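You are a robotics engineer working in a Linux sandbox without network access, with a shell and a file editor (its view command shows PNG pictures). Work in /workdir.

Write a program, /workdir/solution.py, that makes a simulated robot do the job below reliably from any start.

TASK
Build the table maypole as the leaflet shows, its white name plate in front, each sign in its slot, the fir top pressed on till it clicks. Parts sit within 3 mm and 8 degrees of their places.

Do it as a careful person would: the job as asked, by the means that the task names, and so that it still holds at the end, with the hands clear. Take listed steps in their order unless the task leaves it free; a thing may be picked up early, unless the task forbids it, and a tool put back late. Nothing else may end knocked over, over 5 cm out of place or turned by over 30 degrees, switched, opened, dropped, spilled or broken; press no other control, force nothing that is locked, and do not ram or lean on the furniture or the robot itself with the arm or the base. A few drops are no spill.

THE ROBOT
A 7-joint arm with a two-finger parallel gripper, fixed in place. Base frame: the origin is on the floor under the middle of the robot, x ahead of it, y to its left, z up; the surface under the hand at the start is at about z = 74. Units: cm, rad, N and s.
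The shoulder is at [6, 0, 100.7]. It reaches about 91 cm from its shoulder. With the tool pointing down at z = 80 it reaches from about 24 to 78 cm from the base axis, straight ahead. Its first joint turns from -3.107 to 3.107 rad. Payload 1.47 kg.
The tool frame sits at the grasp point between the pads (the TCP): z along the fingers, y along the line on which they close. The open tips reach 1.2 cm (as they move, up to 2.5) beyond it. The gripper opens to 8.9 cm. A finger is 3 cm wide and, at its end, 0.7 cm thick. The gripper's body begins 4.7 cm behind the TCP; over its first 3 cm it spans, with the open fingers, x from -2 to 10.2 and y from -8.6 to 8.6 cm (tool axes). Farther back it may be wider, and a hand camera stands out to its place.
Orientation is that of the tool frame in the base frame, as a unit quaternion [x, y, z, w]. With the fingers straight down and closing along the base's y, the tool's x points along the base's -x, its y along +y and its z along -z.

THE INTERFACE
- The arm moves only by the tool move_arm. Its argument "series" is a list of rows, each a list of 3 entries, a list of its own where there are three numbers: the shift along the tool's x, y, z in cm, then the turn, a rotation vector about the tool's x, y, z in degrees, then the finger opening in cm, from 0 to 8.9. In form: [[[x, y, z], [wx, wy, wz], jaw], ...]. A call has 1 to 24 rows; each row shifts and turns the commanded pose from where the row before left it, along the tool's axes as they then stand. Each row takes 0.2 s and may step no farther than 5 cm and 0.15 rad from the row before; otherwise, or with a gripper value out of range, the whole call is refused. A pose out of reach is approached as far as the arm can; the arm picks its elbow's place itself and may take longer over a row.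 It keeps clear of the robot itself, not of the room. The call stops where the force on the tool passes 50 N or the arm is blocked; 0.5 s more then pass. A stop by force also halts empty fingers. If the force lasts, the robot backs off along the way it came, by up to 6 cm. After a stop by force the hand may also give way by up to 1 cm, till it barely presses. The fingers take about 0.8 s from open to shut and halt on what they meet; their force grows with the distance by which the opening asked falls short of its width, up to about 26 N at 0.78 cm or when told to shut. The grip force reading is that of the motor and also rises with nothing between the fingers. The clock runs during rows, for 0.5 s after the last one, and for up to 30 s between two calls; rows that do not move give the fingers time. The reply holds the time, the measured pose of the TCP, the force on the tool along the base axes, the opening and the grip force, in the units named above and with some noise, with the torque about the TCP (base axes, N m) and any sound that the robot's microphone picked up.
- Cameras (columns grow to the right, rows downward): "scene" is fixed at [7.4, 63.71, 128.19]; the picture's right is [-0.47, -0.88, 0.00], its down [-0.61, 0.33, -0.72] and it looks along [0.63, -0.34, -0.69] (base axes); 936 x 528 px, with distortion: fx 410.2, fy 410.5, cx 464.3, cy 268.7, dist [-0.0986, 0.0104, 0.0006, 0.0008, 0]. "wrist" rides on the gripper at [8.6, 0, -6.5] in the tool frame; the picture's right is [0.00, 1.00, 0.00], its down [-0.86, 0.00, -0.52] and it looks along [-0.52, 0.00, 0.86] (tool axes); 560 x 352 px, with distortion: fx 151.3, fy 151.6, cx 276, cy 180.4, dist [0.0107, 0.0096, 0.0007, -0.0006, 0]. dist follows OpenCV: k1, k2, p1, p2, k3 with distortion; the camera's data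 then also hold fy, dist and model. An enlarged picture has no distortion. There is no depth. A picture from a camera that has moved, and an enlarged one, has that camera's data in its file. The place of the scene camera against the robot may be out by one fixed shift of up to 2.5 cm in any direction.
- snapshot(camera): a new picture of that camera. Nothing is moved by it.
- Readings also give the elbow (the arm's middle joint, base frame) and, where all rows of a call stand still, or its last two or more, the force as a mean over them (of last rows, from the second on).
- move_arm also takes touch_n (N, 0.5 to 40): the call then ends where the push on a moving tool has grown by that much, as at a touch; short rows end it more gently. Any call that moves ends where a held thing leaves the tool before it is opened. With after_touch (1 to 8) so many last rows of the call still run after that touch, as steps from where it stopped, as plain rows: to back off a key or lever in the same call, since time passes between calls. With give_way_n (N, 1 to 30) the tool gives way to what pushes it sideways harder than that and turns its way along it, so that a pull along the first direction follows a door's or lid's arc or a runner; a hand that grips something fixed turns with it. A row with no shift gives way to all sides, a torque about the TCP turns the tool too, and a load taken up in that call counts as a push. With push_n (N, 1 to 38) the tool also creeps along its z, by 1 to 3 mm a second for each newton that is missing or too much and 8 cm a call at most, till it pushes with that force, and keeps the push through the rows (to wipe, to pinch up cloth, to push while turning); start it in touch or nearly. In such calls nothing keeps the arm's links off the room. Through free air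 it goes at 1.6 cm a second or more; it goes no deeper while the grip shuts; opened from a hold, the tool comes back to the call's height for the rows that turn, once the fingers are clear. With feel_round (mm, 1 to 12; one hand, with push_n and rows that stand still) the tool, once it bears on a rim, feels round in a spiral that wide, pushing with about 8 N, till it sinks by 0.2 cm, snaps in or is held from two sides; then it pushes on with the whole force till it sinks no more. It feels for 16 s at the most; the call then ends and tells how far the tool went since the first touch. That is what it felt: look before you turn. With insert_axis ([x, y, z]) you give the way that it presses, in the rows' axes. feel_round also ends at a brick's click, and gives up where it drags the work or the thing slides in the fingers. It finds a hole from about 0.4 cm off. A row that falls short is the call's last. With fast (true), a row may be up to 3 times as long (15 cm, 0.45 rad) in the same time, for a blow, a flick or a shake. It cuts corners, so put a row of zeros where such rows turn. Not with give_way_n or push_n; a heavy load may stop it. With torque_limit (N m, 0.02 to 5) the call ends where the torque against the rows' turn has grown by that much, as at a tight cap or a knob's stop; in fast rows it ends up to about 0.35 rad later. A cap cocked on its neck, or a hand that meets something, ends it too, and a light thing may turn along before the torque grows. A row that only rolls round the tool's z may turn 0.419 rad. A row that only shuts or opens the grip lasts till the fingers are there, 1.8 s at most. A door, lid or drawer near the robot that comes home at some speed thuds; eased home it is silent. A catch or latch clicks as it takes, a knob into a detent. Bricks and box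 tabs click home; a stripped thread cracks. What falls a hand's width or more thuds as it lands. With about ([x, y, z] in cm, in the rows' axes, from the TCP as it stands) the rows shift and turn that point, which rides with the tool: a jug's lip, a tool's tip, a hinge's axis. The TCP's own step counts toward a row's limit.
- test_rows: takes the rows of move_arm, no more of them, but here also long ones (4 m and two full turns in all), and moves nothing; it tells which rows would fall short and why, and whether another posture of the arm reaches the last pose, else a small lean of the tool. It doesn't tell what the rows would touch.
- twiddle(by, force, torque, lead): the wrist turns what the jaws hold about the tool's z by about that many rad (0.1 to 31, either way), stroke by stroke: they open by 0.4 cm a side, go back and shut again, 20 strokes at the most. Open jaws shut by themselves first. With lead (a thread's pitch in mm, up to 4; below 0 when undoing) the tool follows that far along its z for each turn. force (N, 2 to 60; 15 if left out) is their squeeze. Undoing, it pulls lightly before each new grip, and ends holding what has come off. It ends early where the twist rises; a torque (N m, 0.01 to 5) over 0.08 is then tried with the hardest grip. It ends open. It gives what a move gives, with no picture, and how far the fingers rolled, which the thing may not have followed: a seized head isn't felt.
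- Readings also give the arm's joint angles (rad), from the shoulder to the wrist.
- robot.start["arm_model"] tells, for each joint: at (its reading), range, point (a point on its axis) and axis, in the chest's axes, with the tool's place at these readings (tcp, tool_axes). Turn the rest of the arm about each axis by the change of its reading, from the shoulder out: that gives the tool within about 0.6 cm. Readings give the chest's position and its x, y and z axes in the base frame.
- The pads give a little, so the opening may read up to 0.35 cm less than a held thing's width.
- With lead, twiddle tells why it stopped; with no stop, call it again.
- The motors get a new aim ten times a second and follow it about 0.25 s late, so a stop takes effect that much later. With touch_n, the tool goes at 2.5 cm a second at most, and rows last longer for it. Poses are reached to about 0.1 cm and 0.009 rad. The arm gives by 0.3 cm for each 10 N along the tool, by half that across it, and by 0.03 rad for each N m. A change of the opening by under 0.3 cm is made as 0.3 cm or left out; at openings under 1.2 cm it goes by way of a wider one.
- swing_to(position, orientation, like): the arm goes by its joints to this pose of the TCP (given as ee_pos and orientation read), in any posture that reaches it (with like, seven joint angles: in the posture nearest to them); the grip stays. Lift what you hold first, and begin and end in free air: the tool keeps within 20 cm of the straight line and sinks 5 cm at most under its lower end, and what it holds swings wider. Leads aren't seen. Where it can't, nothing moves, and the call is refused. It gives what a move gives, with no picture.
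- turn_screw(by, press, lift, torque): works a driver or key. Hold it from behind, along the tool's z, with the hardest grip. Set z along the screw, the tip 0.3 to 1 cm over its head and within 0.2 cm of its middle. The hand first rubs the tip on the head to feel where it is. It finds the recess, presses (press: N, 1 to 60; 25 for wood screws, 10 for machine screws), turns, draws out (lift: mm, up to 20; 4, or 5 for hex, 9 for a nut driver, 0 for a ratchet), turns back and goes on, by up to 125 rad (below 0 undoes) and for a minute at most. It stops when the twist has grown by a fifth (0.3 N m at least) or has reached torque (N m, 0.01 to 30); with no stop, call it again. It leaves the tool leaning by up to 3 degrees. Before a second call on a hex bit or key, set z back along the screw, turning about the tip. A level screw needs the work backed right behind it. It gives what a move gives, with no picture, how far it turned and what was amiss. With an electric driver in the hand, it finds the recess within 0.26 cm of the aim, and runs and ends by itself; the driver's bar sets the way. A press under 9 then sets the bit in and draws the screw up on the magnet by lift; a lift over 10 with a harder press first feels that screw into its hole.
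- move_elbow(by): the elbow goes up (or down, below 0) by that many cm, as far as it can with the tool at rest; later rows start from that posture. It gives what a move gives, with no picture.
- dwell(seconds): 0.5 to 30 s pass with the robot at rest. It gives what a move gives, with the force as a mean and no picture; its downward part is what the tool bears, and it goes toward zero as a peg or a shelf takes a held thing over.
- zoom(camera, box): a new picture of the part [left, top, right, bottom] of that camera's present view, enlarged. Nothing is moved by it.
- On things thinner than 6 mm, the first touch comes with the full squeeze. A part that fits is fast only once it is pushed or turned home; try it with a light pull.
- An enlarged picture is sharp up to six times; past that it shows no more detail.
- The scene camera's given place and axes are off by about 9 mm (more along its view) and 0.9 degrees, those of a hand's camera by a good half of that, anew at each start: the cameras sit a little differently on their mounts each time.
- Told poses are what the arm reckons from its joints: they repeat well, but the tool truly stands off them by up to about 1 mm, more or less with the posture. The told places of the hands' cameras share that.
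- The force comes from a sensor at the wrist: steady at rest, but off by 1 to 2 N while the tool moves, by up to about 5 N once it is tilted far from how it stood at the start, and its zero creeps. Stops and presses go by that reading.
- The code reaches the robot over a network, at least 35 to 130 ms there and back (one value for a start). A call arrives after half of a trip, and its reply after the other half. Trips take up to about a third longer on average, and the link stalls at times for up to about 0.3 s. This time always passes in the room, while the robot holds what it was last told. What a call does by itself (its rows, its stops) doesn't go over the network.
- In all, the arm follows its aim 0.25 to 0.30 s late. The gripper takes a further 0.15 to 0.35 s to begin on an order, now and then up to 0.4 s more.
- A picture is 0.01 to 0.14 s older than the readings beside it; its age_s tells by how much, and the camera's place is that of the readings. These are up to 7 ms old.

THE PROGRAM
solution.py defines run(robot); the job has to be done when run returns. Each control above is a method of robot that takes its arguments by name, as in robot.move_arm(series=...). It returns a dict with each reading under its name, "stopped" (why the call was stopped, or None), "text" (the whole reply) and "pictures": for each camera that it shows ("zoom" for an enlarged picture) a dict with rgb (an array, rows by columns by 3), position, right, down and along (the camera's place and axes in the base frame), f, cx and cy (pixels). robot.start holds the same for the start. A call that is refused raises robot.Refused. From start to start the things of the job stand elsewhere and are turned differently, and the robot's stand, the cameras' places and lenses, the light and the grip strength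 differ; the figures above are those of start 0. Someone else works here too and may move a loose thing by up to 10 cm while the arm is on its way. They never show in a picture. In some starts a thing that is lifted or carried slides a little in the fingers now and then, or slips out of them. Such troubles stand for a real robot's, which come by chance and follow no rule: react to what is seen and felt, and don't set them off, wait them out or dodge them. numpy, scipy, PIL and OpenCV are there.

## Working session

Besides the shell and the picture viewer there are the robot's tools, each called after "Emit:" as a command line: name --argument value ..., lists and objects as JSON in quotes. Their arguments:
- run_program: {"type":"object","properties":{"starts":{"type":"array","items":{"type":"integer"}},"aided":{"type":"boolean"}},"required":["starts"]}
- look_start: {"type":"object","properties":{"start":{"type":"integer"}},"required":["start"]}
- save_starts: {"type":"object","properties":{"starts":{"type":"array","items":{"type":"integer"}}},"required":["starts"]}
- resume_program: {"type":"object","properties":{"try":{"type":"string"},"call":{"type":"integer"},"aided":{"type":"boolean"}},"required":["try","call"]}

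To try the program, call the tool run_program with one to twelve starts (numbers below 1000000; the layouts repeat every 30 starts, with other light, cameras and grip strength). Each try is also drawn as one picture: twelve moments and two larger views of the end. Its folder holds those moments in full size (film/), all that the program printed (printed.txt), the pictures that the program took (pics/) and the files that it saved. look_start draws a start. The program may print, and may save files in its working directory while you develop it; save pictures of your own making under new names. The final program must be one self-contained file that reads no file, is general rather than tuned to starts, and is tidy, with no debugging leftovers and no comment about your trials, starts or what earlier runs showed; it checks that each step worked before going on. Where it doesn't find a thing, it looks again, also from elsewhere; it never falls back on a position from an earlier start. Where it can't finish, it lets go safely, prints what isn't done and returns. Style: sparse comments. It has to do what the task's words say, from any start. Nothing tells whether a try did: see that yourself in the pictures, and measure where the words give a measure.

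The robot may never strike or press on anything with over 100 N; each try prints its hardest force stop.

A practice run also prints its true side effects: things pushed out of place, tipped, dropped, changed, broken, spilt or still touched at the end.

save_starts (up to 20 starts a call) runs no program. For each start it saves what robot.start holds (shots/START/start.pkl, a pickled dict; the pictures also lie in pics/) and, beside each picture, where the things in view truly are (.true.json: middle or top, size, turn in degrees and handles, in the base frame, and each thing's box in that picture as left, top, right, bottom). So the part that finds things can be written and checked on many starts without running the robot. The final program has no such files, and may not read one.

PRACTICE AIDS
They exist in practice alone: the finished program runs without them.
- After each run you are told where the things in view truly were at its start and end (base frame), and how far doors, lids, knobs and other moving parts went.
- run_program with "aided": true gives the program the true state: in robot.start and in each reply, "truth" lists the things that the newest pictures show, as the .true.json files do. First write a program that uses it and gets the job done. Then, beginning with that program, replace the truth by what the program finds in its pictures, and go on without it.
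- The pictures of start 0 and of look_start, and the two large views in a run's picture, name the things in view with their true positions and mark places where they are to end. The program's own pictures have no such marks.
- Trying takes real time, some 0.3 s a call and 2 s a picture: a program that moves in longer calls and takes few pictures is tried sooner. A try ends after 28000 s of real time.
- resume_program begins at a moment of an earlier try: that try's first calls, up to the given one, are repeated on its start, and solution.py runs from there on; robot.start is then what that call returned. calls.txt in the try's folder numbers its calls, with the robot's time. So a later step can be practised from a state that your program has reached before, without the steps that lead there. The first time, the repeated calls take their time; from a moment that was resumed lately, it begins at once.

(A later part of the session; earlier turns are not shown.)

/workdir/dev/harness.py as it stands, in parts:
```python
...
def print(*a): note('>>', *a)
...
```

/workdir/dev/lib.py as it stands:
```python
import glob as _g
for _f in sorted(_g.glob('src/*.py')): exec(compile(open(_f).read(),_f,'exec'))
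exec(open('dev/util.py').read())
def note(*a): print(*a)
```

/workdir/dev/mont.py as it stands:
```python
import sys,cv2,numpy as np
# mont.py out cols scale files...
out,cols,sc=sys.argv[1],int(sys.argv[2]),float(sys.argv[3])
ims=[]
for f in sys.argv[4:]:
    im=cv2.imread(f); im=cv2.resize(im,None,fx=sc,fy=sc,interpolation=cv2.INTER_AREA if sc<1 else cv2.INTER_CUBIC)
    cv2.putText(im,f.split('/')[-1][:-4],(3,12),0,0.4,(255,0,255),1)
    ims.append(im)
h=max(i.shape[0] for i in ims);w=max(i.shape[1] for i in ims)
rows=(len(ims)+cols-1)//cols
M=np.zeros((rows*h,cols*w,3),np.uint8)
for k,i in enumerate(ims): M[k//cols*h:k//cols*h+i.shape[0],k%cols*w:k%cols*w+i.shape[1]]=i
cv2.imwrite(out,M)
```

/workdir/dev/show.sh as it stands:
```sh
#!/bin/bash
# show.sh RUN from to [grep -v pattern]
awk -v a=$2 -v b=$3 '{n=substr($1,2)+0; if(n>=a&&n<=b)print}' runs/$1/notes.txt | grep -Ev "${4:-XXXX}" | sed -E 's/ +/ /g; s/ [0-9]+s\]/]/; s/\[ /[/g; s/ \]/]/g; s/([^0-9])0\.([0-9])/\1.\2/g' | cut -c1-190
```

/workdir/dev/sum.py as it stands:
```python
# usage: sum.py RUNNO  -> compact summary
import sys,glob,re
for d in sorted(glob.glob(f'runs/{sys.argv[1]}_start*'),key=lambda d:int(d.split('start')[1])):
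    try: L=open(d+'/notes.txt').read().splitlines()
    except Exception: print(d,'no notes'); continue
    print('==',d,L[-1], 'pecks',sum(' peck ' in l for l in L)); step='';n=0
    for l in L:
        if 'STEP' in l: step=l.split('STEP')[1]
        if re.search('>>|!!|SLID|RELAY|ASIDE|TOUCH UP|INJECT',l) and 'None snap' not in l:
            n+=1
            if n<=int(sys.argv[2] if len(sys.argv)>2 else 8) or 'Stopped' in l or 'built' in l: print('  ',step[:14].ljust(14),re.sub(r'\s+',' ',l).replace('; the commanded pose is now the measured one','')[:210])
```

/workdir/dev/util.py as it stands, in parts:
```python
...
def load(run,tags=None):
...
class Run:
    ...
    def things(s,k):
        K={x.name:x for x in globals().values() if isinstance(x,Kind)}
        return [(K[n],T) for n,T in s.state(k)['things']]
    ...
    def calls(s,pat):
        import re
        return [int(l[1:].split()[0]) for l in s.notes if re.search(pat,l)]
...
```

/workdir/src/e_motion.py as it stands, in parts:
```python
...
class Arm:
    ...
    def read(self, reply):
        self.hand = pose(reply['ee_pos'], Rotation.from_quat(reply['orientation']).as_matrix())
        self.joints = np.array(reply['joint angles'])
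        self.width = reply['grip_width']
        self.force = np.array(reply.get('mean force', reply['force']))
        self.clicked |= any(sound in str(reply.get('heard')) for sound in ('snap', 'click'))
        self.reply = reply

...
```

```bash
cd /workdir && dev/show.sh 018_start3 340 470 | head -70; cat dev/util.py dev/ed.py dev/pic.py
```

```text
[345] inspect pole section .72 [37.52 38.99 87.44] lean 0 yaw 137.2 err [.02 -.01 .14] yaw 135.0 tilt 0 .71 free (-.00 .00 -.00|.2 .2 -1.8)
[345] off seat [-.04 .04 .03] .0 skew -2.0
[345] STEP short cross arm
[350] inspect short cross arm .91 [5.44 53.36 74.56] lean 0 yaw 140.9 err [-.06 -.04 -.04] yaw -39.0 tilt 0 .91 free (-.01 .02 .11|.6 -.3 -.0)
[350] grip .29 2.0 4.4 tilt 0 yaw .0
[354] take short cross arm .94 [5.44 53.36 74.56] lean 0 yaw 140.9 err [-.06 -.04 -.04] yaw -39.0 tilt 0 (.07 -.03 .00|-.0 -.0 -.2)
[360] take short cross arm .86 [5.51 53.33 74.56] lean 0 yaw 140.7 err [.01 -.07 -.04] yaw -39.0 tilt 0 (-.01 .02 .00|-.0 -.0 .0)
[365] in hand short cross arm .87 [5.48 53.38 77.61] lean 0 yaw 141.1 err [-.02 -.02 .01] yaw -39.0 tilt 0 [.87 .84 .8] (.02 .04 -.01|.0 -.2 -.3)
[366] !! move_arm stopped in row 5: the held thing left the tool; the commanded pose is now the measured one thud [20.07, 52.91, 93.26] .0
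[366] >> Trying again: the arm was stopped on its way
[376] candidates short cross arm .84 [16.3 56.5 75.1]
[380] inspect short cross arm .79 [16.22 56.52 74.96] lean 90 yaw 132.6 err [-.08 .02 -.04] yaw -48.0 tilt 90 .80 free (-.00 .02 .20|.8 -.2 .1)
[380] RELAY [6. 55.49 74.61] .7068294294980918
[384] take short cross arm .96 [16.22 56.52 74.96] lean 90 yaw 132.6 err [-.08 .02 -.04] yaw -48.0 tilt 90 (.10 -.04 .00|.0 -.0 -.3)
[388] take short cross arm .86 [16.32 56.48 74.96] lean 90 yaw 132.3 err [.02 -.02 -.04] yaw -48.0 tilt 90 (-.01 .02 -.00|-.0 .0 .0)
[392] in hand short cross arm .89 [16.3 56.55 80.9] lean 90 yaw 132.3 err [-0. -.05 -.1] yaw -48.0 tilt 90 [.89 .85 .83] (.01 .03 .07|.0 -.1 .1)
[403] inspect short cross arm .68 [6.77 56.17 74.78] lean 42 yaw 132.5 err [.17 .07 -.22] yaw -48.0 tilt 90 .51 free (.00 .00 .00|.0 .0 .0)
[407] SHOVE [1.7 56.17 76.65] [3. 0. 0.] [0. -0. -1.]
[420] candidates short cross arm .86 [7.3 56.4 75.] .54 [7.2 56.2 73.9]
[425] inspect short cross arm .91 [7.2 56.49 74.96] lean 90 yaw 129.3 err [-.1 .09 -.04] yaw -51.0 tilt 90 .91 free (-.00 -.00 -.05|-.2 .1 -.0)
[425] RELAY [5.98 55.5 74.61] .7069132023469373
[429] take short cross arm .94 [7.2 56.49 74.96] lean 90 yaw 129.3 err [-.1 .09 -.04] yaw -51.0 tilt 90 (.11 -.09 .00|-.0 -.0 -.2)
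[436] take short cross arm .85 [7.31 56.4 74.96] lean 90 yaw 129.1 err [.01 -0. -.04] yaw -51.0 tilt 90 (-.01 .02 -.00|-.0 -.0 .1)
[442] in hand short cross arm .86 [7.33 56.5 77.97] lean 90 yaw 129.1 err [.03 -0. -.03] yaw -51.0 tilt 90 [.86 .82 .79] (.00 .04 -.00|.0 -.2 .2)
[454] inspect short cross arm .66 [6.84 56.25 74.9] lean 43 yaw 128.8 err [.04 .15 -.1] yaw -52.0 tilt 90 .51 free (.00 .00 .00|.0 .0 .0)
[457] SHOVE [2.17 56.25 76.77] [3. 0. 0.] [0. -0. -1.]
[470] candidates short cross arm .85 [7.7 56.5 75.1]
import pickle,glob,time,sys
np.set_printoptions(precision=3,suppress=True,linewidth=160)
def told(pic): return pose(pic['position'],Rotation.from_matrix(np.array([pic['right'],pic['down'],pic['along']]).T).as_matrix())
def load(run,tags=None):
    L=pickle.load(open(f'runs/{run}/log.pkl','rb')); fs=sorted(f for f in glob.glob(f'runs/{run}/pics/*.png') if '/000_' not in f)
    assert len(fs)==len(L)
    for l,f in zip(L,fs): l['pic']['rgb']=cv2.imread(f)[:,:,::-1].copy(); l['file']=f
    W=[l for l in L if l['pic']['rgb'].shape[1]==560]
    Ms=[inv(pose(l['p'],l['R']))@told(l['pic']) for l in W]
    M=pose(np.mean([m[:3,3] for m in Ms],0),Rotation.from_matrix([m[:3,:3] for m in Ms]).mean().as_matrix())
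    W=[l for l in W if l['cam']=='zoom']
    tc=np.median(np.vstack([l['pic']['rgb'][:200:4,::4].reshape(-1,3) for l in W if l['tag'] in('survey','short cross arm','little fir top','striped pole section') or 'arm pre' in l['tag'] or 'section pre' in l['tag']]),0)
    V=[]
    for l in W:
        if tags and not any(t in l['tag'] for t in tags): continue
        v=View(l['pic'],told(l['pic'])@inv(M),M,tc,l['w']); v.tag=l['tag']; v.rgb=l['pic']['rgb']; v.file=l['file']; V.append(v)
    TT={}
    for l in L:
        for t in l['truth'] or []: TT.setdefault((t['name'],round(t['centre'][0]/3),round(t['centre'][1]/3)),t)
    return V,M,list(TT.values())
def draw(v,items,sc=1,others=()):
    im=cv2.resize(np.ascontiguousarray(np.clip(v.image*140,0,255).astype(np.uint8)[:,:,::-1]),None,fx=sc,fy=sc,interpolation=cv2.INTER_CUBIC)
    for s,T in items:
        for p in outline(s,T,v,others)[1]:
            cv2.circle(im,tuple(np.round(((p+0.5)*sc-0.5)*16).astype(int)),10,(255,255,0),-1,cv2.LINE_AA,4)
    return im
def sheet(ims,cols,name='dev/a.png',sc=1):
    h=max(i.shape[0] for i in ims);w=max(i.shape[1] for i in ims);rows=(len(ims)+cols-1)//cols
    M=np.zeros((rows*h,cols*w,3),np.uint8)
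    for k,i in enumerate(ims): M[k//cols*h:k//cols*h+i.shape[0],k%cols*w:k%cols*w+i.shape[1]]=i
    cv2.imwrite(name,cv2.resize(M,None,fx=sc,fy=sc,interpolation=cv2.INTER_AREA))
def true_pose(t):
    return pose(t['centre'])@turn(z=np.radians(t['yaw']))@shift(z=-t['size'][2]/2)
class Run:
    def __init__(s,run):
        s.log=pickle.load(open(f'runs/{run}/log.pkl','rb'))
        s.zooms=[k for k,l in enumerate(s.log) if l[0]=='zoom']
        fs=sorted(glob.glob(f'runs/{run}/pics/*_zoom.png'),key=lambda f:int(f.split('/')[-1].split('_')[0]))
        s.files=dict(zip(s.zooms,fs)); s.notes=open(f'runs/{run}/notes.txt').read().splitlines()
    def last(s,k,n=1): return [z for z in s.zooms if z<=k][-n:]
    def state(s,k): return s.log[s.last(k)[0]][3]
    def truth(s,k,name=''): return [t for t in s.log[s.last(k)[0]][2].get('truth') or [] if name in t['name']]
    def things(s,k):
        K={x.name:x for x in globals().values() if isinstance(x,Kind)}
        return [(K[n],T) for n,T in s.state(k)['things']]
    def known(s,k,*but): return [(K.shape,T) for i,(K,T) in enumerate(s.things(k)) if T is not None and i not in but and i!=s.state(k)['held']]
    def view(s,k):
        k=s.last(k)[0]; st=s.state(k); pic=dict(s.log[k][2]['pictures']['zoom'],rgb=cv2.imread(s.files[k])[:,:,::-1].copy())
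        v=View(pic,told(pic)@inv(st['told']),st['mount'],st['tc'],st['width']); v.rgb=pic['rgb']; return v
    def views(s,k,n): return [s.view(z) for z in s.last(k,n)]
    def calls(s,pat):
        import re
        return [int(l[1:].split()[0]) for l in s.notes if re.search(pat,l)]
def delta(frame, A, B):
    D = inv(frame) @ B @ inv(A) @ frame
    return '(%.2f %.2f %.2f|%.1f %.1f %.1f)' % (*D[:3, 3], *np.degrees(rotvec(D[:3, :3])))
def crop(v,items,p,r,size=300,others=()):
    c=v.project(p); h=r*v.scale(p); sc=size/(2*h)
    im=draw(v,items,sc,others); M=np.float32([[1,0,size/2-(c[0]+.5)*sc],[0,1,size/2-(c[1]+.5)*sc]])
    return cv2.warpAffine(im,M,(size,size))
import glob as _gl
def _find(a):
    fs=[f for f in sorted(_gl.glob('/workdir/src/*.py')) if a in open(f).read()]
    assert fs,('not found',a)
    return fs
def sub(a,b,n=1):
    fs=_find(a); assert n==0 or (len(fs)==1 and open(fs[0]).read().count(a)==1),('many',a)
    for f in fs: s=open(f).read(); open(f,'w').write(s.replace(a,b))
def between(a,b,new):
    fs=_find(a); assert len(fs)==1,('many',a); f=fs[0]
    s=open(f).read(); assert s.count(a)==1,('many',a); i=s.index(a); j=s.index(b,i+1) if b else len(s); open(f,'w').write(s[:i]+new+s[j:])
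# usage: pic.py RUN cols scale call...
import sys,glob,subprocess
run=sys.argv[1]
calls=[int(l.split()[0]) for l in open(f'runs/{run}/calls.txt') if l.strip().endswith('zoom')]
fs=sorted(glob.glob(f'runs/{run}/pics/*_zoom.png'),key=lambda f:int(f.split('/')[-1].split('_')[0]))
print(len(calls),len(fs))
F=dict(zip(calls,fs))
subprocess.run(['python3','dev/mont.py','dev/a.png',sys.argv[2],sys.argv[3]]+[F[max(c for c in calls if c<=int(k))] for k in sys.argv[4:]])
```

```bash
cd /workdir && cat src/b_shapes.py src/c_vision.py
```

```text
# ---------------------------------------------------------------- shapes

ANY, GREEN, RED, BROWN, WOOD, YELLOW, BLUE, WHITE, BLACK, STRIPED, BARE = range(11)


def circle(radius, z, n=40):
    a = np.arange(n) * 2 * np.pi / n
    return np.c_[radius * np.cos(a), radius * np.sin(a), np.full(n, z)]


def rectangle(sx, sy, z, x=0.0, y=0.0):
    return np.array([[x + i * sx / 2, y + j * sy / 2, z] for i, j in ((1, 1), (-1, 1), (-1, -1), (1, -1))])


def spaced(a, b, gap):
    n = max(1, int(np.linalg.norm(b - a) / gap + 0.47))
    return a + (b - a) * ((np.arange(n) + 0.5) / n)[:, None]


class Solid:
    """A convex body between two like polygons. Its edges count in a fit with the given weight."""

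    def __init__(self, low, high, colour, bevel=0.0, weight=1.0, capped=True):
        self.low, self.high = low, high
        self.colour, self.bevel, self.weight, self.capped = colour, bevel, weight, capped
        self.smooth = len(low) > 7
        self.corners = np.vstack([low, high])
        self.middle = self.corners.mean(0)
        self.radius = np.linalg.norm(self.corners - self.middle, axis=1).max()
        cap = np.cross(low[1] - low[0], low[2] - low[1])
        normals = unit(np.vstack([np.cross(np.roll(low, -1, 0) - low, high - low), cap, cap]))
        anchors = np.vstack([low, low[0], high[0]])
        self.normals = normals * np.sign(dot(normals, anchors - self.middle))[:, None]
        self.offsets = dot(self.normals, anchors)

    def edges(self, gap):
        n, rows = len(self.low), []
        for i in range(n):
            lines = [(self.low[i], self.high[i], (i - 1) % n, not self.smooth)]
            if self.capped:
                lines += [(ring[i], ring[(i + 1) % n], n + k, True) for k, ring in enumerate((self.low, self.high))]
            for a, b, other, sharp in lines:
                n1, n2 = self.normals[i], self.normals[other]
                points = spaced(a, b, gap)
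                weight = self.weight * np.linalg.norm(b - a) / len(points)
                rows.append(edge_rows(points, unit(b - a), n1, n2, -n1 - n2, self.colour, weight, sharp,
                                      self.bevel * sharp))
        return np.vstack(rows)

    def skin(self, gap, rng):
        """Points spread over the surface, with their normals."""
        low, high, n = self.low, self.high, len(self.low)
        low2, high2, side = np.roll(low, -1, 0), np.roll(high, -1, 0), np.arange(n)
        fans = [(low, low2, high, side), (high, high2, low2, side)]
        if self.capped:
            fans += [(low, low2, np.tile(low.mean(0), (n, 1)), np.full(n, n)),
                     (high, high2, np.tile(high.mean(0), (n, 1)), np.full(n, n + 1))]
        a, b, c, face = (np.concatenate(column) for column in zip(*fans))
        area = np.cumsum(np.linalg.norm(np.cross(b - a, c - a), axis=1) / 2)
        count = int(area[-1] / gap ** 2) + 1
        k = np.searchsorted(area, (np.arange(count) + 0.5) / count * area[-1])
        s, t = np.sqrt(rng.random((count, 1))), rng.random((count, 1))
        return a[k] + s * (b[k] - a[k] + t * (c[k] - b[k])), self.normals[face[k]]

    def distance(self, points):
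        """A lower bound of the distance; below zero inside."""
        return (points @ self.normals.T - self.offsets).max(1)

    def hides(self, eye, points, grow):
        rays = eye - points
        off = np.linalg.norm(np.cross(self.middle - points, unit(rays)), axis=1)
        near = np.flatnonzero(off < self.radius + grow)
        hidden = np.zeros(len(points), bool)
        if len(near):
            rate = rays[near] @ self.normals.T
            t = (self.offsets + grow - points[near] @ self.normals.T) / np.where(rate == 0, 1e-12, rate)
            enter = np.where(rate < 0, t, 0).max(1, initial=0)
            hidden[near] = enter < np.where(rate >= 0, t, 1).min(1, initial=1)
        return hidden


def edge_rows(points, tangent, n1, n2, inward, colour, weight, sharp=True, bevel=0.0):
    vectors = [np.broadcast_to(v, points.shape) for v in (tangent, n1, n2, unit(inward))]
    return np.hstack([points, *vectors, np.tile([colour, weight, sharp, bevel], (len(points), 1))])


def box(sx, sy, z0, z1, colour, x=0.0, y=0.0, **options):
    return Solid(rectangle(sx, sy, z0, x, y), rectangle(sx, sy, z1, x, y), colour, **options)


def cone(r0, z0, r1, z1, colour, n=40, **options):
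    return Solid(circle(r0, z0, n), circle(r1, z1, n), colour, **options)


def rod(a, b, radius, colour, **options):
    u = unit(np.cross(b - a, UP))
    ring = circle(radius, 0, 8)[:, :2] @ np.array([u, unit(np.cross(b - a, u))])
    return Solid(a + ring, b + ring, colour, capped=False, **options)


def rim(outline, normal=UP, gap=0.12, weight=1.0):
    """Edges of a hole in a flat face."""
    rows = []
    for a, b in zip(outline, np.roll(outline, -1, 0)):
        points = spaced(a, b, gap)
        rows.append(edge_rows(points, unit(b - a), normal, normal, (a + b) / 2 - outline.mean(0), ANY,
                              weight * np.linalg.norm(b - a) / len(points)))
    return np.vstack(rows)


class Shape:
    """A thing as the cameras see it: edges, coloured surface points and the solids that hide them."""

    def __init__(self, solids, marks=(), paint=None, gap=0.15):
        self.solids = solids
        self.corners = np.vstack([s.corners for s in solids])
        self.middle = (self.corners.min(0) + self.corners.max(0)) / 2
        self.radius = np.linalg.norm(self.corners - self.middle, axis=1).max()
        self.edges = np.vstack([s.edges(gap) for s in solids] + list(marks))
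        self.edges = self.edges[self.edges[:, 16] > 0]
        rng = np.random.default_rng(0)
        skins = [s.skin(1.7 * gap, rng) for s in solids]
        points, normals = (np.vstack(column) for column in zip(*skins))
        colours = np.concatenate([np.full(len(p), s.colour) for s, (p, _) in zip(solids, skins)])
        if paint:
            colours = paint(points, normals, colours)
        keep = rng.permutation(np.flatnonzero(self.distance(points + 0.02 * normals) > 0))
        self.points, self.normals, self.colours = points[keep], normals[keep], colours[keep]
        cloud = np.vstack([self.corners, self.edges[:, :3], self.points])
        self.cloud = cloud[np.unique(np.round(cloud / (3 * gap)), axis=0, return_index=True)[1]]

    def distance(self, points):
        return np.min([s.distance(points) for s in self.solids], axis=0)

    def bottom(self, T):
        return apply(T, self.corners)[:, 2].min()

    def top(self, T):
        return apply(T, self.corners)[:, 2].max()

    def hides(self, eye, points, grow=-0.012):
        return np.any([s.hides(eye, points, grow) for s in self.solids], axis=0)


def pole_shape(top, body=5.5, radius=1.107, pitch=2.68, phase=1.75, share=0.49):
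    """A white rod with one red band wound round it, and the given top."""
    marks = []
    for start, inward in ((0.0, UP), (share, -UP)):
        z = np.arange(0.15, body - 0.15, 0.04)
        a = 2 * np.pi * (z / pitch - start) - phase
        out = np.c_[np.cos(a), np.sin(a), 0 * a]
        tangent = unit(np.cross(UP, out) * 2 * np.pi * radius + pitch * UP)
        marks.append(edge_rows(radius * out + np.outer(z, UP), tangent, out, out, inward, RED, 0.1))

    def paint(p, n, colours):
        band = (p[:, 2] / pitch - (np.arctan2(p[:, 1], p[:, 0]) + phase) / (2 * np.pi)) % 1 < share
        return np.where(colours == STRIPED, np.where(band & (np.abs(n[:, 2]) < 0.5), RED, WHITE), colours)
    return Shape([cone(radius, 0, radius, body, STRIPED)] + top, marks, paint)


# ---------------------------------------------------------------- seeing

FINE = (0.3, 0.2, 0.12, 0.07, 0.05)


def colour_maps(image):
    """How well each pixel suits each colour; the image is scaled so that the table is (1, 1, 1)."""
    r, g, b = cv2.split(image)
    total = r + g + b + 0.03
    x, y, light = (r - g) / total, (g - b) / total, total / 3
    strength, hue = np.hypot(x, y), np.degrees(np.arctan2(y, x))

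    def within(v, a, b, c, d):
        return np.minimum(ramp(v, a, b), ramp(v, d, c))
    red = within(hue, -35, -20, 10, 18) * ramp(strength, 0.14, 0.26)
    pale = ramp(strength, 0.125, 0.085)
    white = pale * np.maximum(ramp(light, 1.05, 1.3), 0.8 * ramp(x + y, 0.02, 0.045) * ramp(light, 0.35, 0.55))
    return np.array([
        np.full_like(r, 0.6),
        within(hue, 85, 105, 165, 180) * ramp(strength, 0.035, 0.085),
        red,
        within(hue, 2, 12, 29, 37) * within(strength, 0.06, 0.11, 0.38, 0.5) * ramp(light, 1.3, 1.0),
        within(hue, 27, 36, 60, 72) * within(strength, 0.065, 0.105, 0.3, 0.38),
        within(hue, 44, 52, 80, 92) * ramp(strength, 0.18, 0.28),
        within(hue, -170, -150, -95, -75) * ramp(strength, 0.05, 0.11),
        white,
        ramp(light, 0.55, 0.33) * ramp(strength, 0.22, 0.13),
        np.minimum(red + white, 1),
        ramp(strength, 0.075, 0.04) * ramp(light, 0.25, 0.4)], np.float32)


class Sight:
    """What a camera would take in that sits at mount on the hand, with the hand at that pose and holding load."""

    def __init__(self, picture, hand, mount, jaw, load=None):
        self.hand, self.mount, self.jaw, self.load = hand, mount, jaw, load
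        self.f, self.centre = picture['f'], np.array([picture['cx'], picture['cy']])
        self.size = np.array(picture['rgb'].shape[1::-1])

    @property
    def camera(self):
        return self.hand @ self.mount

    def project(self, points):
        p = apply(inv(self.camera), points)
        return self.centre + self.f * p[..., :2] / np.maximum(p[..., 2:], 0.01)

    def inside(self, pixels, margin=2):
        return np.all((pixels > margin) & (pixels < self.size - 1 - margin), axis=-1)

    def scale(self, point):
        """Pixels to the cm at that point."""
        return self.f / max(apply(inv(self.camera), point)[2], 1.0)


class View(Sight):
    """An undistorted picture."""

    def __init__(self, picture, hand, mount, table_colour, jaw):
        super().__init__(picture, hand, mount, jaw)
        self.image = cv2.GaussianBlur(picture['rgb'].astype(np.float32) / np.float32(table_colour), (0, 0), 0.7)
        self.colours = colour_maps(self.image)
        level = np.sqrt(cv2.blur(self.image.mean(2), (9, 9)) + 0.1)[..., None]
        self.gx = cv2.Scharr(self.image, cv2.CV_32F, 1, 0) / (32 * level)
        self.gy = cv2.Scharr(self.image, cv2.CV_32F, 0, 1) / (32 * level)
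        self.spread = {}

    def maps(self, slack):
        """Colour maps, then edge maps for eight directions, widened by about slack pixels."""
        slack = int(np.round(1.5 ** np.round(np.log(max(slack, 1)) / np.log(1.5))))
        if slack not in self.spread:
            xx, yy, xy = dot(self.gx, self.gx), dot(self.gy, self.gy), dot(self.gx, self.gy)
            strength = np.sqrt(np.hypot(xx - yy, 2 * xy))
            angle = np.arctan2(2 * xy, xx - yy)
            disc = cv2.getStructuringElement(cv2.MORPH_ELLIPSE, (slack // 2 * 2 + 1,) * 2)
            edges = [cv2.dilate(np.float32(ramp(strength, 0.015, 0.11) * ramp(np.cos(angle - k * np.pi / 4), 0.3, 0.9)),
                                disc) for k in range(8)]
            blurred = [cv2.GaussianBlur(m, (0, 0), 0.5 * slack) for m in list(self.colours) + edges]
            self.spread[slack] = np.uint8(255 * np.array(blurred))
        return self.spread[slack]


def sample(image, pixels):
    pixels = np.float32(pixels)
    return cv2.remap(image, pixels[..., 0], pixels[..., 1], cv2.INTER_CUBIC, borderMode=cv2.BORDER_REPLICATE)


def in_sight(shape, T, view, points, others):
    """Which of the shape's points lie in the picture, hidden by nothing."""
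    eye, world = view.camera[:3, 3], apply(T, points)
    seen = np.flatnonzero(view.inside(view.project(world)))
    target = apply(T, shape.middle)
    blockers = [(shape, T, -0.012)] + [(s, P, 0.06) for s, P in others]
    blockers += [(FINGER, view.hand @ P, 0.05) for P in finger_poses(view.jaw)]
    if view.load:
        blockers.append((view.load[0], view.hand @ view.load[1], 0.15))
    for other, P, grow in blockers:
        middle = apply(P, other.middle) - eye
        along = np.clip(middle @ (target - eye) / np.sum((target - eye) ** 2), 0, 1)
        if len(seen) and np.linalg.norm(middle - along * (target - eye)) < other.radius + shape.radius:
            back = inv(P)
            seen = seen[~other.hides(apply(back, eye), apply(back, world[seen]), grow)]
    return seen


def outline(shape, T, view, others=()):
    """The visible edge points, and in the picture their places and outward normals."""
    e = shape.edges
    eye = apply(inv(T), view.camera[:3, 3])
    rays = unit(eye - e[:, :3])
    c1, c2 = dot(rays, e[:, 6:9]), dot(rays, e[:, 9:12])
    brink = (c1 > 0) != (c2 > 0)
    index = np.flatnonzero(brink | (e[:, 17] > 0) & (np.minimum(c1, c2) > 0.12))
    index = index[in_sight(shape, T, view, e[index, :3], others)]
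    e, rays, brink = e[index], rays[index], brink[index]
    n1, n2, inward = e[:, 6:9], e[:, 9:12], e[:, 12:15]
    across = unit(np.cross(rays, e[:, 3:6]))
    across *= np.where(dot(across, inward) > 0, -1, 1)[:, None]
    # a rounded edge shows a little inside the sharp one
    bulge = np.where(brink[:, None], across, -inward)
    points = e[:, :3] + e[:, 18:] * (bulge - (n1 + n2) / (1 + dot(n1, n2))[:, None])
    pixels = view.project(apply(T, points))
    tangent = unit(view.project(apply(T, points + 0.01 * e[:, 3:6])) - pixels)
    normal = np.c_[-tangent[:, 1], tangent[:, 0]]
    normal *= np.sign(dot(normal, view.project(apply(T, points + 0.01 * across)) - pixels))[:, None]
    crease = ~brink & (dot(n1, n2) < 0.99)
    return points, pixels, normal, e[:, 15].astype(int), e[:, 16] * np.where(crease, 0.3, 1.0), index


def surface(shape, T, view, others=(), most=400):
    eye = apply(inv(T), view.camera[:3, 3])
    index = np.flatnonzero((dot(unit(eye - shape.points), shape.normals) > 0.2) & (shape.colours != ANY))[:most]
    seen = index[in_sight(shape, T, view, shape.points[index], others)]
    return shape.points[seen], shape.colours[seen], len(seen) / max(len(index), 1)


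def match(shape, T, view, reach, others=()):
    """Looks up to reach cm to both sides of each edge point for that edge in the picture."""
    points, pixels, normal, colour, weight, index = outline(shape, T, view, others)
    if not len(points):
        return points, pixels, normal, weight, weight, index
    span = max(2.0, reach * view.scale(apply(T, shape.middle)))
    t = np.arange(-np.ceil(span) - 1, np.ceil(span) + 1.1, 0.5)
    line = pixels[:, None] + t[:, None] * normal[:, None]
    gx, gy = sample(view.gx, line), sample(view.gy, line)
    nx, ny = normal[:, :1, None], normal[:, 1:, None]
    step = np.linalg.norm(gx * nx + gy * ny, axis=2)
    clean = np.maximum(step - 1.2 * np.linalg.norm(gx * ny - gy * nx, axis=2) - 0.008, 0)
    within = np.clip(np.round(line - 2.5 * normal[:, None]), 0, view.size - 1).astype(int)
    merit = clean / (clean + 0.05) * (0.4 + 0.6 * view.colours[colour[:, None], within[..., 1], within[..., 0]])
    merit = merit[:, 2:-2] * ((step[:, 2:-2] >= step[:, 1:-3]) & (step[:, 2:-2] > step[:, 3:-1]))
    k = np.argmax(merit * np.exp(-(t[2:-2] / span) ** 2), axis=1)
    rows = np.arange(len(k))
    before, peak, after = step[rows, k], step[rows, k + 2], step[rows, k + 4]
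    offset = t[k + 2] + np.clip(0.5 * (after - before) / np.maximum(2 * peak - before - after, 1e-6), -0.5, 0.5)
    return points, pixels + offset[:, None] * normal, normal, weight * merit[rows, k], weight, index


def refine(shape, T, views, spread, others=(), reaches=FINE, prior=None, frame=None):
    """Fits the shape's edges to the views.

    spread tells how far the pose may be from prior along and about the axes of frame,
    by default the base's axes at the shape's origin.
    """
    prior = T if prior is None else prior
    frame = pose(prior[:3, 3]) if frame is None else frame
    change = inv(frame) @ T @ inv(prior) @ frame
    x = np.r_[change[:3, 3], rotvec(change[:3, :3])]
    stiffness = np.diag(1 / np.square(np.maximum(spread, 1e-5)))
    for reach in reaches:
        matches = [(view, match(shape, T, view, reach, others)) for view in views]
        for _ in range(4):
            H, g = stiffness.copy(), -stiffness @ x
            for view, (points, found, normal, weight, _, _) in matches:
                camera, world = view.camera, apply(T, points)
                p = apply(inv(camera), world)
                pull = np.c_[normal, -dot(normal, p[:, :2]) / p[:, 2]] * view.f / p[:, 2:] @ camera[:3, :3].T
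                J = np.hstack([pull @ frame[:3, :3], np.cross(world - apply(frame, x[:3]), pull) @ frame[:3, :3]])
                error = dot(found - view.project(world), normal)
                width = max(0.7, 0.4 * reach * view.scale(apply(T, shape.middle)))
                w = 6 * weight / (1 + (error / width) ** 2) ** 2
                H += J.T @ (J * w[:, None])
                g += J.T @ (w * error)
            x += np.linalg.solve(H, g)
            T = frame @ pose(x[:3], rot(x[3:])) @ inv(frame) @ prior
    return T


def agreement(shape, T, views, others=()):
    """From 0 to 1: how well the edges and the colours in the views bear out the pose."""
    hit = length = good = count = 0.0
    for view in views:
        points, found, normal, weight, full, _ = match(shape, T, view, 0.08, others)
        error = dot(found - view.project(apply(T, points)), normal)
        width = max(1.2, 0.04 * view.scale(apply(T, shape.middle)))
        hit += np.sum(np.minimum(3 * weight, full) * np.exp(-(error / width) ** 2))
        length += full.sum()
        points, colours, _ = surface(shape, T, view, others)
        u, v = np.round(view.project(apply(T, points))).astype(int).T
        good += view.colours[colours, v, u].sum()
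        count += len(points)
    return np.sqrt(hit / (length + 0.5) * good / (count + 5))


def scores(shape, T, offsets, views, slack, others=(), most=50):
    """A quick measure of fit for the pose T shifted by each of the offsets."""
    total, share = np.zeros((2, len(offsets))), 0.3
    for view in views:
        skin, colours, seen = surface(shape, T, view, others, most)
        if seen < 0.15:
            continue
        points, _, normal, _, weight, _ = outline(shape, T, view, others)
        if not len(points):
            continue
        k = np.searchsorted(np.cumsum(weight), (np.arange(most) + 0.5) / most * weight.sum())
        ways = len(view.colours) + np.round(np.arctan2(normal[k, 1], normal[k, 0]) * 8 / np.pi).astype(int) % 8
        maps = view.maps(slack * view.scale(apply(T, shape.middle)))
        pixels = view.project(apply(T, np.vstack([skin, points[k]])) + offsets[:, None])
        pixels = np.clip(pixels + 0.5, 0, view.size - 1).astype(int)
        values = maps[np.r_[colours, ways], pixels[..., 1], pixels[..., 0]]
        total += seen * np.array([values[:, :len(skin)].mean(1), values[:, len(skin):].mean(1)]) / 255
        share += seen
    return np.sqrt(total[0] * total[1]) / share


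def search(shape, poses, offsets, views, slack, others=()):
    """Each of the poses at its best offset, the best first."""
    found = []
    for T in poses:
        values = scores(shape, T, offsets, views, slack, others)
        found.append((values.max(), pose(offsets[values.argmax()]) @ T))
    return sorted(found, key=lambda item: -item[0])
```

```bash
cd /workdir && cat > /tmp/a.py <<'E'
exec(open('dev/lib.py').read())
R=Run('018_start3')
for k in range(388,404):
    n,kw,o,st=R.log[k]
    print(k,n,len(kw.get('series',[])),{a:b for a,b in kw.items() if a!='series' and a!='box'},o.get('ee_pos'),o.get('grip_width'),o.get('force'),o.get('stopped'), np.round(Rotation.from_quat(o['orientation']).as_matrix()[:,2],2) if 'orientation' in o else '', [(t['centre'],t['tilt']) for t in (o.get('truth') or []) if 'short' in t['name']])
E
python3 /tmp/a.py
```

```text
388 zoom 0 {'camera': 'wrist'} None None None None  [([16.3, 56.5, 75.0], 90)]
389 move_arm 1 {'touch_n': 6} [16.35, 56.49, 77.56] 3.6 [-0.2, -0.2, -0.3] None [-0. -0. -1.] [([16.3, 56.5, 75.0], 90)]
390 move_arm 1 {} [16.27, 56.52, 77.57] 1.2 [-0.2, -0.5, 0.0] None [-0. -0. -1.] [([16.3, 56.5, 75.0], 90)]
391 move_arm 13 {'touch_n': 15} [16.26, 56.56, 83.6] 1.2 [0.1, -0.5, -0.6] None [-0. -0. -1.] [([16.3, 56.6, 81.0], 90)]
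392 zoom 0 {'camera': 'wrist'} None None None None  [([16.3, 56.6, 81.0], 90)]
393 move_arm 5 {} [13.55, 54.33, 90.43] 1.2 [-0.5, -0.5, -0.3] None [ 0.49  0.09 -0.86] [([14.8, 54.5, 88.2], 63)]
394 move_arm 5 {} [4.83, 54.52, 80.82] 1.2 [-0.6, -0.7, -0.3] None [ 0.55  0.52 -0.65] [([6.3, 55.8, 79.2], 41)]
395 move_arm 12 {'touch_n': 3} [4.67, 54.34, 77.12] 1.2 [-0.1, -0.5, -0.1] None [ 0.56  0.51 -0.65] [([6.1, 55.7, 75.4], 41)]
396 move_arm 1 {} [4.68, 54.36, 77.17] 2.64 [0.0, -0.4, 0.7] None [ 0.56  0.52 -0.65] [([6.6, 56.1, 75.0], 90)]
397 move_arm 6 {'touch_n': 8} [3.78, 53.56, 78.09] 2.64 [-0.5, -0.7, 0.0] None [ 0.56  0.51 -0.65] [([6.6, 56.1, 75.0], 90)]
398 move_arm 9 {'touch_n': 15} [3.89, 53.55, 82.12] 2.64 [-0.3, -0.4, -0.4] None [ 0.56  0.51 -0.65] [([6.6, 56.1, 75.0], 90)]
399 move_arm 4 {} [8.01, 48.32, 87.31] 2.64 [0.0, -0.6, -0.3] None [ 0.47  0.13 -0.87] [([6.6, 56.1, 75.0], 90)]
400 move_arm 4 {} [5.81, 45.44, 85.7] 2.64 [0.2, -0.4, -0.3] None [ 0.03 -0.04 -1.  ] [([6.6, 56.1, 75.0], 90)]
401 zoom 0 {'camera': 'wrist'} None None None None  [([6.6, 56.1, 75.0], 90)]
402 move_arm 4 {} [15.91, 55.37, 86.06] 2.64 [-0.5, -0.1, 0.2] None [ 0.05 -0.06 -1.  ] [([6.6, 56.1, 75.0], 90)]
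403 zoom 0 {'camera': 'wrist'} None None None None  [([6.6, 56.1, 75.0], 90)]
```

```bash
cd /workdir && python3 dev/sum.py 018 4 | grep -A8 start10; cat > /tmp/a.py <<'E'
exec(open('dev/lib.py').read())
R=Run('018_start10')
c=R.calls('left the tool')[0]
for k in range(c-8,c+8):
    n,kw,o,st=R.log[k]
    print(k,n,len(kw.get('series',[])),o.get('t'),o.get('ee_pos'),o.get('grip_width'), np.round(Rotation.from_quat(o['orientation']).as_matrix()[:,2],2) if 'orientation' in o else '', [(t['centre'],t['tilt'],t['yaw']) for t in (o.get('truth') or []) if 'section' in t['name']])
for K,T in R.things(c): print(K.name, None if T is None else T[:3,3])
E
python3 /tmp/a.py; grep -h "left the tool" runs/01[5-8]*/notes.txt | cut -c1-200; ls runs/018_start10 runs/018_start10/film
```

```text
== runs/018_start10 [408 531s] cpu 116 pecks 6
    pole section  [345 450s] !! move_arm stopped in row 7: the held thing left the tool thud [21.66, 39.39, 93.53] 0.0
    pole section  [345 450s] >> Trying again: the arm was stopped on its way
    pole section  [346 451s] !! move_arm None thud, thud [21.69, 39.38, 93.53] 0.0
    pole section  [407 517s] >> Stopped: the pole section is nowhere to be seen.
== runs/018_start12 [715 936s] cpu 129 pecks 14
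    white heart s [191 260s] in hand white heart sign 0.69 [37.36 32.1 88.44] lean 0 yaw -44.7 err [0.06 0. 0.04] yaw -44.0 tilt 0 SLID [0.69 0.66 0.61] (0.02 0.01 0.20|0.0 -0.1 0.1)
    white heart s [191 260s] >> Trying again: the white heart sign slid in the fingers
    pole section  [319 416s] !! move_arm stopped in row 5: the held thing left the tool None [15.95, 48.44, 95.92] 0.0
337 move_arm 1 439.6 [4.86, 45.01, 76.45] 4.58 [ 0.83  0.26 -0.49] [([41.0, 35.3, 80.6], 0, -135.0), ([5.5, 45.3, 75.1], 90, 107.0)]
338 move_arm 1 440.4 [4.86, 45.01, 76.45] 4.65 [ 0.83  0.26 -0.49] [([41.0, 35.3, 80.6], 0, -135.0), ([5.5, 45.3, 75.1], 90, 107.0)]
339 move_arm 1 441.2 [4.85, 45.01, 76.45] 4.65 [ 0.83  0.26 -0.49] [([41.0, 35.3, 80.6], 0, -135.0), ([5.5, 45.3, 75.1], 90, 107.0)]
340 move_arm 1 442.0 [4.85, 45.01, 76.44] 4.65 [ 0.83  0.26 -0.49] [([41.0, 35.3, 80.6], 0, -135.0), ([5.5, 45.3, 75.1], 90, 107.0)]
341 move_arm 1 442.8 [4.85, 45.03, 76.43] 4.69 [ 0.83  0.26 -0.49] [([41.0, 35.3, 80.6], 0, -135.0), ([5.5, 45.3, 75.1], 90, 107.0)]
342 move_arm 1 445.0 [4.81, 44.93, 76.53] 2.17 [ 0.83  0.26 -0.49] [([41.0, 35.3, 80.6], 0, -135.0), ([5.6, 45.2, 75.1], 90, 107.0)]
343 move_arm 9 447.4 [5.08, 44.77, 79.38] 2.17 [ 0.82  0.26 -0.5 ] [([41.0, 35.3, 80.6], 0, -135.0), ([5.8, 45.0, 77.9], 90, 108.0)]
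344 zoom 0 None None None  [([41.0, 35.3, 80.6], 0, -135.0), ([5.8, 45.0, 77.9], 90, 108.0)]
345 move_arm 9 449.8 [21.66, 39.39, 93.53] 0.0 [ 0.56 -0.44 -0.7 ] [([41.0, 35.3, 80.6], 0, -135.0), ([20.3, 28.3, 75.1], 90, -87.0)]
346 move_arm 4 451.1 [21.69, 39.38, 93.53] 0.0 [ 0.56 -0.45 -0.7 ] [([41.0, 35.3, 80.6], 0, -135.0), ([27.2, 21.8, 1.1], 90, -153.0)]
347 move_arm 15 454.8 [13.48, 40.9, 101.05] 0.0 [ 0.05  0.29 -0.96] [([41.0, 35.3, 80.6], 0, -135.0), ([27.8, 22.1, 1.1], 90, -153.0)]
348 zoom 0 None None None  [([41.0, 35.3, 80.6], 0, -135.0), ([27.8, 22.1, 1.1], 90, -153.0)]
349 zoom 0 None None None  [([41.0, 35.3, 80.6], 0, -135.0), ([27.8, 22.1, 1.1], 90, -153.0)]
350 move_arm 5 456.8 [16.04, 24.47, 101.06] 0.0 [ 0.11  0.27 -0.96] [([41.0, 35.3, 80.6], 0, -135.0), ([27.8, 22.1, 1.1], 90, -153.0)]
351 zoom 0 None None None  [([41.0, 35.3, 80.6], 0, -135.0), ([27.8, 22.1, 1.1], 90, -153.0)]
352 zoom 0 None None None  [([41.0, 35.3, 80.6], 0, -135.0), ([27.8, 22.1, 1.1], 90, -153.0)]
foot [41.037 35.324 73.799]
leaflet [61.06  61.557 73.998]
sign holder [62.407 12.483 73.771]
red bell sign [59.832 10.537 74.352]
yellow skep sign [37.66  38.472 81.808]
blue stein sign [34.474 41.593 81.694]
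green fir sign [47.442 28.807 81.837]
white heart sign [44.308 32.093 81.825]
black flower sign [60.721 19.888 74.293]
peg board [33.804 63.535 74.068]
pole tip [33.787 63.531 75.316]
pole section [ 9.791 46.525 74.896]
pole section [40.968 35.469 76.24 ]
long cross arm [40.906 35.239 81.754]
short cross arm [32.844 48.925 73.989]
large wreath [56.242 40.686 73.823]
small wreath [80.219 15.452 73.792]
fir top [68.096 23.126 73.694]
[378 518s] !! move_arm stopped in row 8: the held thing left the tool; the commanded pose is now the measured one None [26.82, 61.19, 80.01] 0.0
[958 1282s] !! move_arm stopped in row 8: the held thing left the tool; the commanded pose is now the measured one thud, thud [23.77, 27.68, 95.32] 0.0
[345 450s] !! move_arm stopped in row 7: the held thing left the tool; the commanded pose is now the measured one thud [21.66, 39.39, 93.53] 0.0
[319 416s] !! move_arm stopped in row 5: the held thing left the tool; the commanded pose is now the measured one None [15.95, 48.44, 95.92] 0.0
[366 504s] !! move_arm stopped in row 5: the held thing left the tool; the commanded pose is now the measured one thud [20.07, 52.91, 93.26] 0.0
[652 842s] !! move_arm stopped in row 9: the held thing left the tool; the commanded pose is now the measured one None [54.49, 33.66, 82.3] 0.0
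runs/018_start10:
calls.txt
film
film.png
log.pkl
notes.txt
pics
printed.txt
solution.py

runs/018_start10/film:
00_0s.png
01_23s.png
02_48s.png
03_94s.png
04_121s.png
05_154s.png
06_192s.png
07_239s.png
08_298s.png
09_350s.png
10_436s.png
11_531s.png
```

```bash
cd /workdir && dev/show.sh 017_start3 925 1000 | cut -c1-150 | head -40; python3 - <<'E'
import json,glob,pickle,numpy as np
for s in range(30):
    st=pickle.load(open(f'shots/{s}/start.pkl','rb'))
    T={}
    for f in glob.glob(f'shots/{s}/pics/*.true.json'):
        d=json.load(open(f)); d=d if isinstance(d,list) else d.get('things',d)
        for t in d: T[(t['name'],tuple(np.round(t.get('centre',t.get('top')))))]=t
    sh=np.array(st['chest position'])[:2]+[6,0]
    r=sorted((np.linalg.norm(np.array(k[1][:2])-sh),k[0]) for k in T if not any(w in k[0] for w in ('leaflet','table ')))
    print(s,'%.0f %s'%r[0],'| %.0f %s'%r[-1],'| %.0f %s'%r[-2])
E
```

```text
0 42 yellow skep sign | 75 little fir top | 71 striped pole tip
1 35 yellow skep sign | 70 striped pole section | 62 little fir top
2 40 large wreath | 73 striped pole tip | 73 peg board
3 36 yellow skep sign | 69 little fir top | 64 small wreath
4 36 small wreath | 75 large wreath | 72 striped pole tip
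5 34 small wreath | 79 long cross arm | 68 little fir top
6 29 green fir sign | 73 long cross arm | 70 small wreath
7 49 striped pole section | 86 large wreath | 78 striped pole section
8 36 green fir sign | 78 striped pole section | 75 striped pole tip
9 36 yellow skep sign | 76 striped pole section | 74 striped pole section
10 45 striped pole section | 75 small wreath | 69 striped pole section
11 41 striped pole section | 75 striped pole section | 65 large wreath
12 42 yellow skep sign | 75 little fir top | 67 striped pole tip
13 48 yellow skep sign | 84 striped pole tip | 78 striped pole section
14 36 yellow skep sign | 76 striped pole section | 69 striped pole section
15 34 yellow skep sign | 65 striped pole tip | 63 little fir top
16 45 striped pole section | 79 striped pole tip | 78 small wreath
17 42 yellow skep sign | 80 short cross arm | 74 small wreath
18 38 small wreath | 69 short cross arm | 68 little fir top
19 36 small wreath | 75 striped pole section | 70 striped pole tip
20 43 long cross arm | 79 short cross arm | 77 little fir top
21 47 yellow skep sign | 77 little fir top | 77 small wreath
22 45 yellow skep sign | 80 striped pole tip | 71 striped pole section
23 36 large wreath | 81 striped pole section | 67 short cross arm
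24 36 small wreath | 67 little fir top | 66 striped pole tip
25 38 red bell sign | 76 striped pole section | 74 small wreath
26 38 yellow skep sign | 70 little fir top | 69 striped pole section
27 42 short cross arm | 79 striped pole section | 78 little fir top
28 40 yellow skep sign | 74 little fir top | 72 striped pole section
29 39 yellow skep sign | 68 striped pole section | 64 short cross arm
```

```bash
cd /workdir && grep -l "23.77, 27.68" runs/*/notes.txt; d=$(grep -l "23.77, 27.68" runs/*/notes.txt | cut -d/ -f2); dev/show.sh $d 945 1010 | cut -c1-160 | head -30; python3 dev/sum.py 018 3 | grep -A4 start6; grep -n "section" runs/018_start6/notes.txt | cut -c1-170 | head -20; python3 - <<'E'
import pickle
st=pickle.load(open('/workdir/shots/6/start.pkl','rb')); print(st['chest position'], st['arm_model']['point'][:2])
E
```

```text
runs/015_start3/notes.txt
[950] candidates foot .55 [37.5 38.9 76.]
[955] inspect pole tip .71 [37.42 39.09 95.74] lean 1 yaw -148.4 err [-.08 .09 -.26] yaw -131.0 tilt 0 .63 free (.00 -.00 -.00|-.0 -.0 -.0)
[955] >> Trying again: the pole tip was not where it had been
[957] in hand fir top .74 [23.76 36.01 98.11] lean 90 yaw -30.6 err [.06 .11 -.09] yaw -24.0 tilt 90 SLID [.61 .56 .74] (-.22 .00 .09|-.0 -3.7 -.0)
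[958] !! move_arm stopped in row 8: the held thing left the tool; the commanded pose is now the measured one thud, thud [23.77, 27.68, 95.32] .0
[958] >> Trying again: the arm was stopped on its way
[968] candidates fir top
[994] candidates fir top
== runs/018_start6 [377 491s] cpu 107 pecks 6
    pole section  [376 482s] >> Stopped: the pole section is nowhere to be seen.
    pole section  [376 482s] >> Not put on: pole section, short cross arm, red bell sign, black flower sign, pole tip, large wreath, small wreath, fir top
== runs/018_start8 [724 963s] cpu 145 pecks 14
    long cross ar [101 152s] >> Trying again: the long cross arm is no longer where it was
14:[49 55s]   candidates pole section 0.73 [60.7 33.8 78.4]
15:[49 55s]   candidates pole section
21:[74 104s]   candidates pole section
22:[74 104s] STEP pole section
23:[78 113s]   inspect pole section 0.78 [60.73 33.75 78.28] lean 0 yaw -101.9 err [0.03 0.15 0.08] yaw -107.0 tilt 0 0.77 free (0.01 -0.00 0.04|0.3 0.0 -0.5)
25:[81 117s]   take pole section 0.74 [60.73 33.75 78.28] lean 0 yaw -101.9 err [0.03 0.15 0.08] yaw -107.0 tilt 0 (0.03 -0.06 0.00|0.0 -0.0 -0.0)
26:[83 120s]   take pole section 0.71 [60.76 33.68 78.28] lean 0 yaw -101.9 err [0.06 0.08 0.08] yaw -107.0 tilt 0 (-0.03 -0.01 0.00|0.0 -0.0 0.0)
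27:[87 125s]   in hand pole section 0.82 [60.7  33.6  81.35] lean 0 yaw -101.9 err [0.1  0.1  0.15] yaw -101.0 tilt 0  [0.82 0.76 0.72] (-0.03 0.04 -0.11|-0.0 -0.4 -0.0)
29:[95 131s]   in hand pole section 0.77 [48.99 36.13 85.47] lean 0 yaw -90.1 err [0.09 0.13 0.07] yaw -89.0 tilt 0  [0.77 0.73 0.68] (-0.01 -0.00 0.00|0.0 -0.0 0.0)
32:[107 151s]   inspect pole section 0.71 [49.07 36.13 80.69] lean 0 yaw -91.5 err [-0.03  0.13  0.09] yaw -90.0 tilt 0 0.70 free (-0.00 0.01 -0.00|0.4 -0.0 0.6)
100:[327 435s] STEP pole section
101:[352 458s]   candidates pole section
102:[376 482s]   candidates pole section
103:[376 482s] >> Stopped: the pole section is nowhere to be seen.
104:[376 482s] >> Not put on: pole section, short cross arm, red bell sign, black flower sign, pole tip, large wreath, small wreath, fir top
[-0.01, 0.0, 100.69] [[6.0, 0.0, 0.0], [6.0, 0.0, 0.0]]
```

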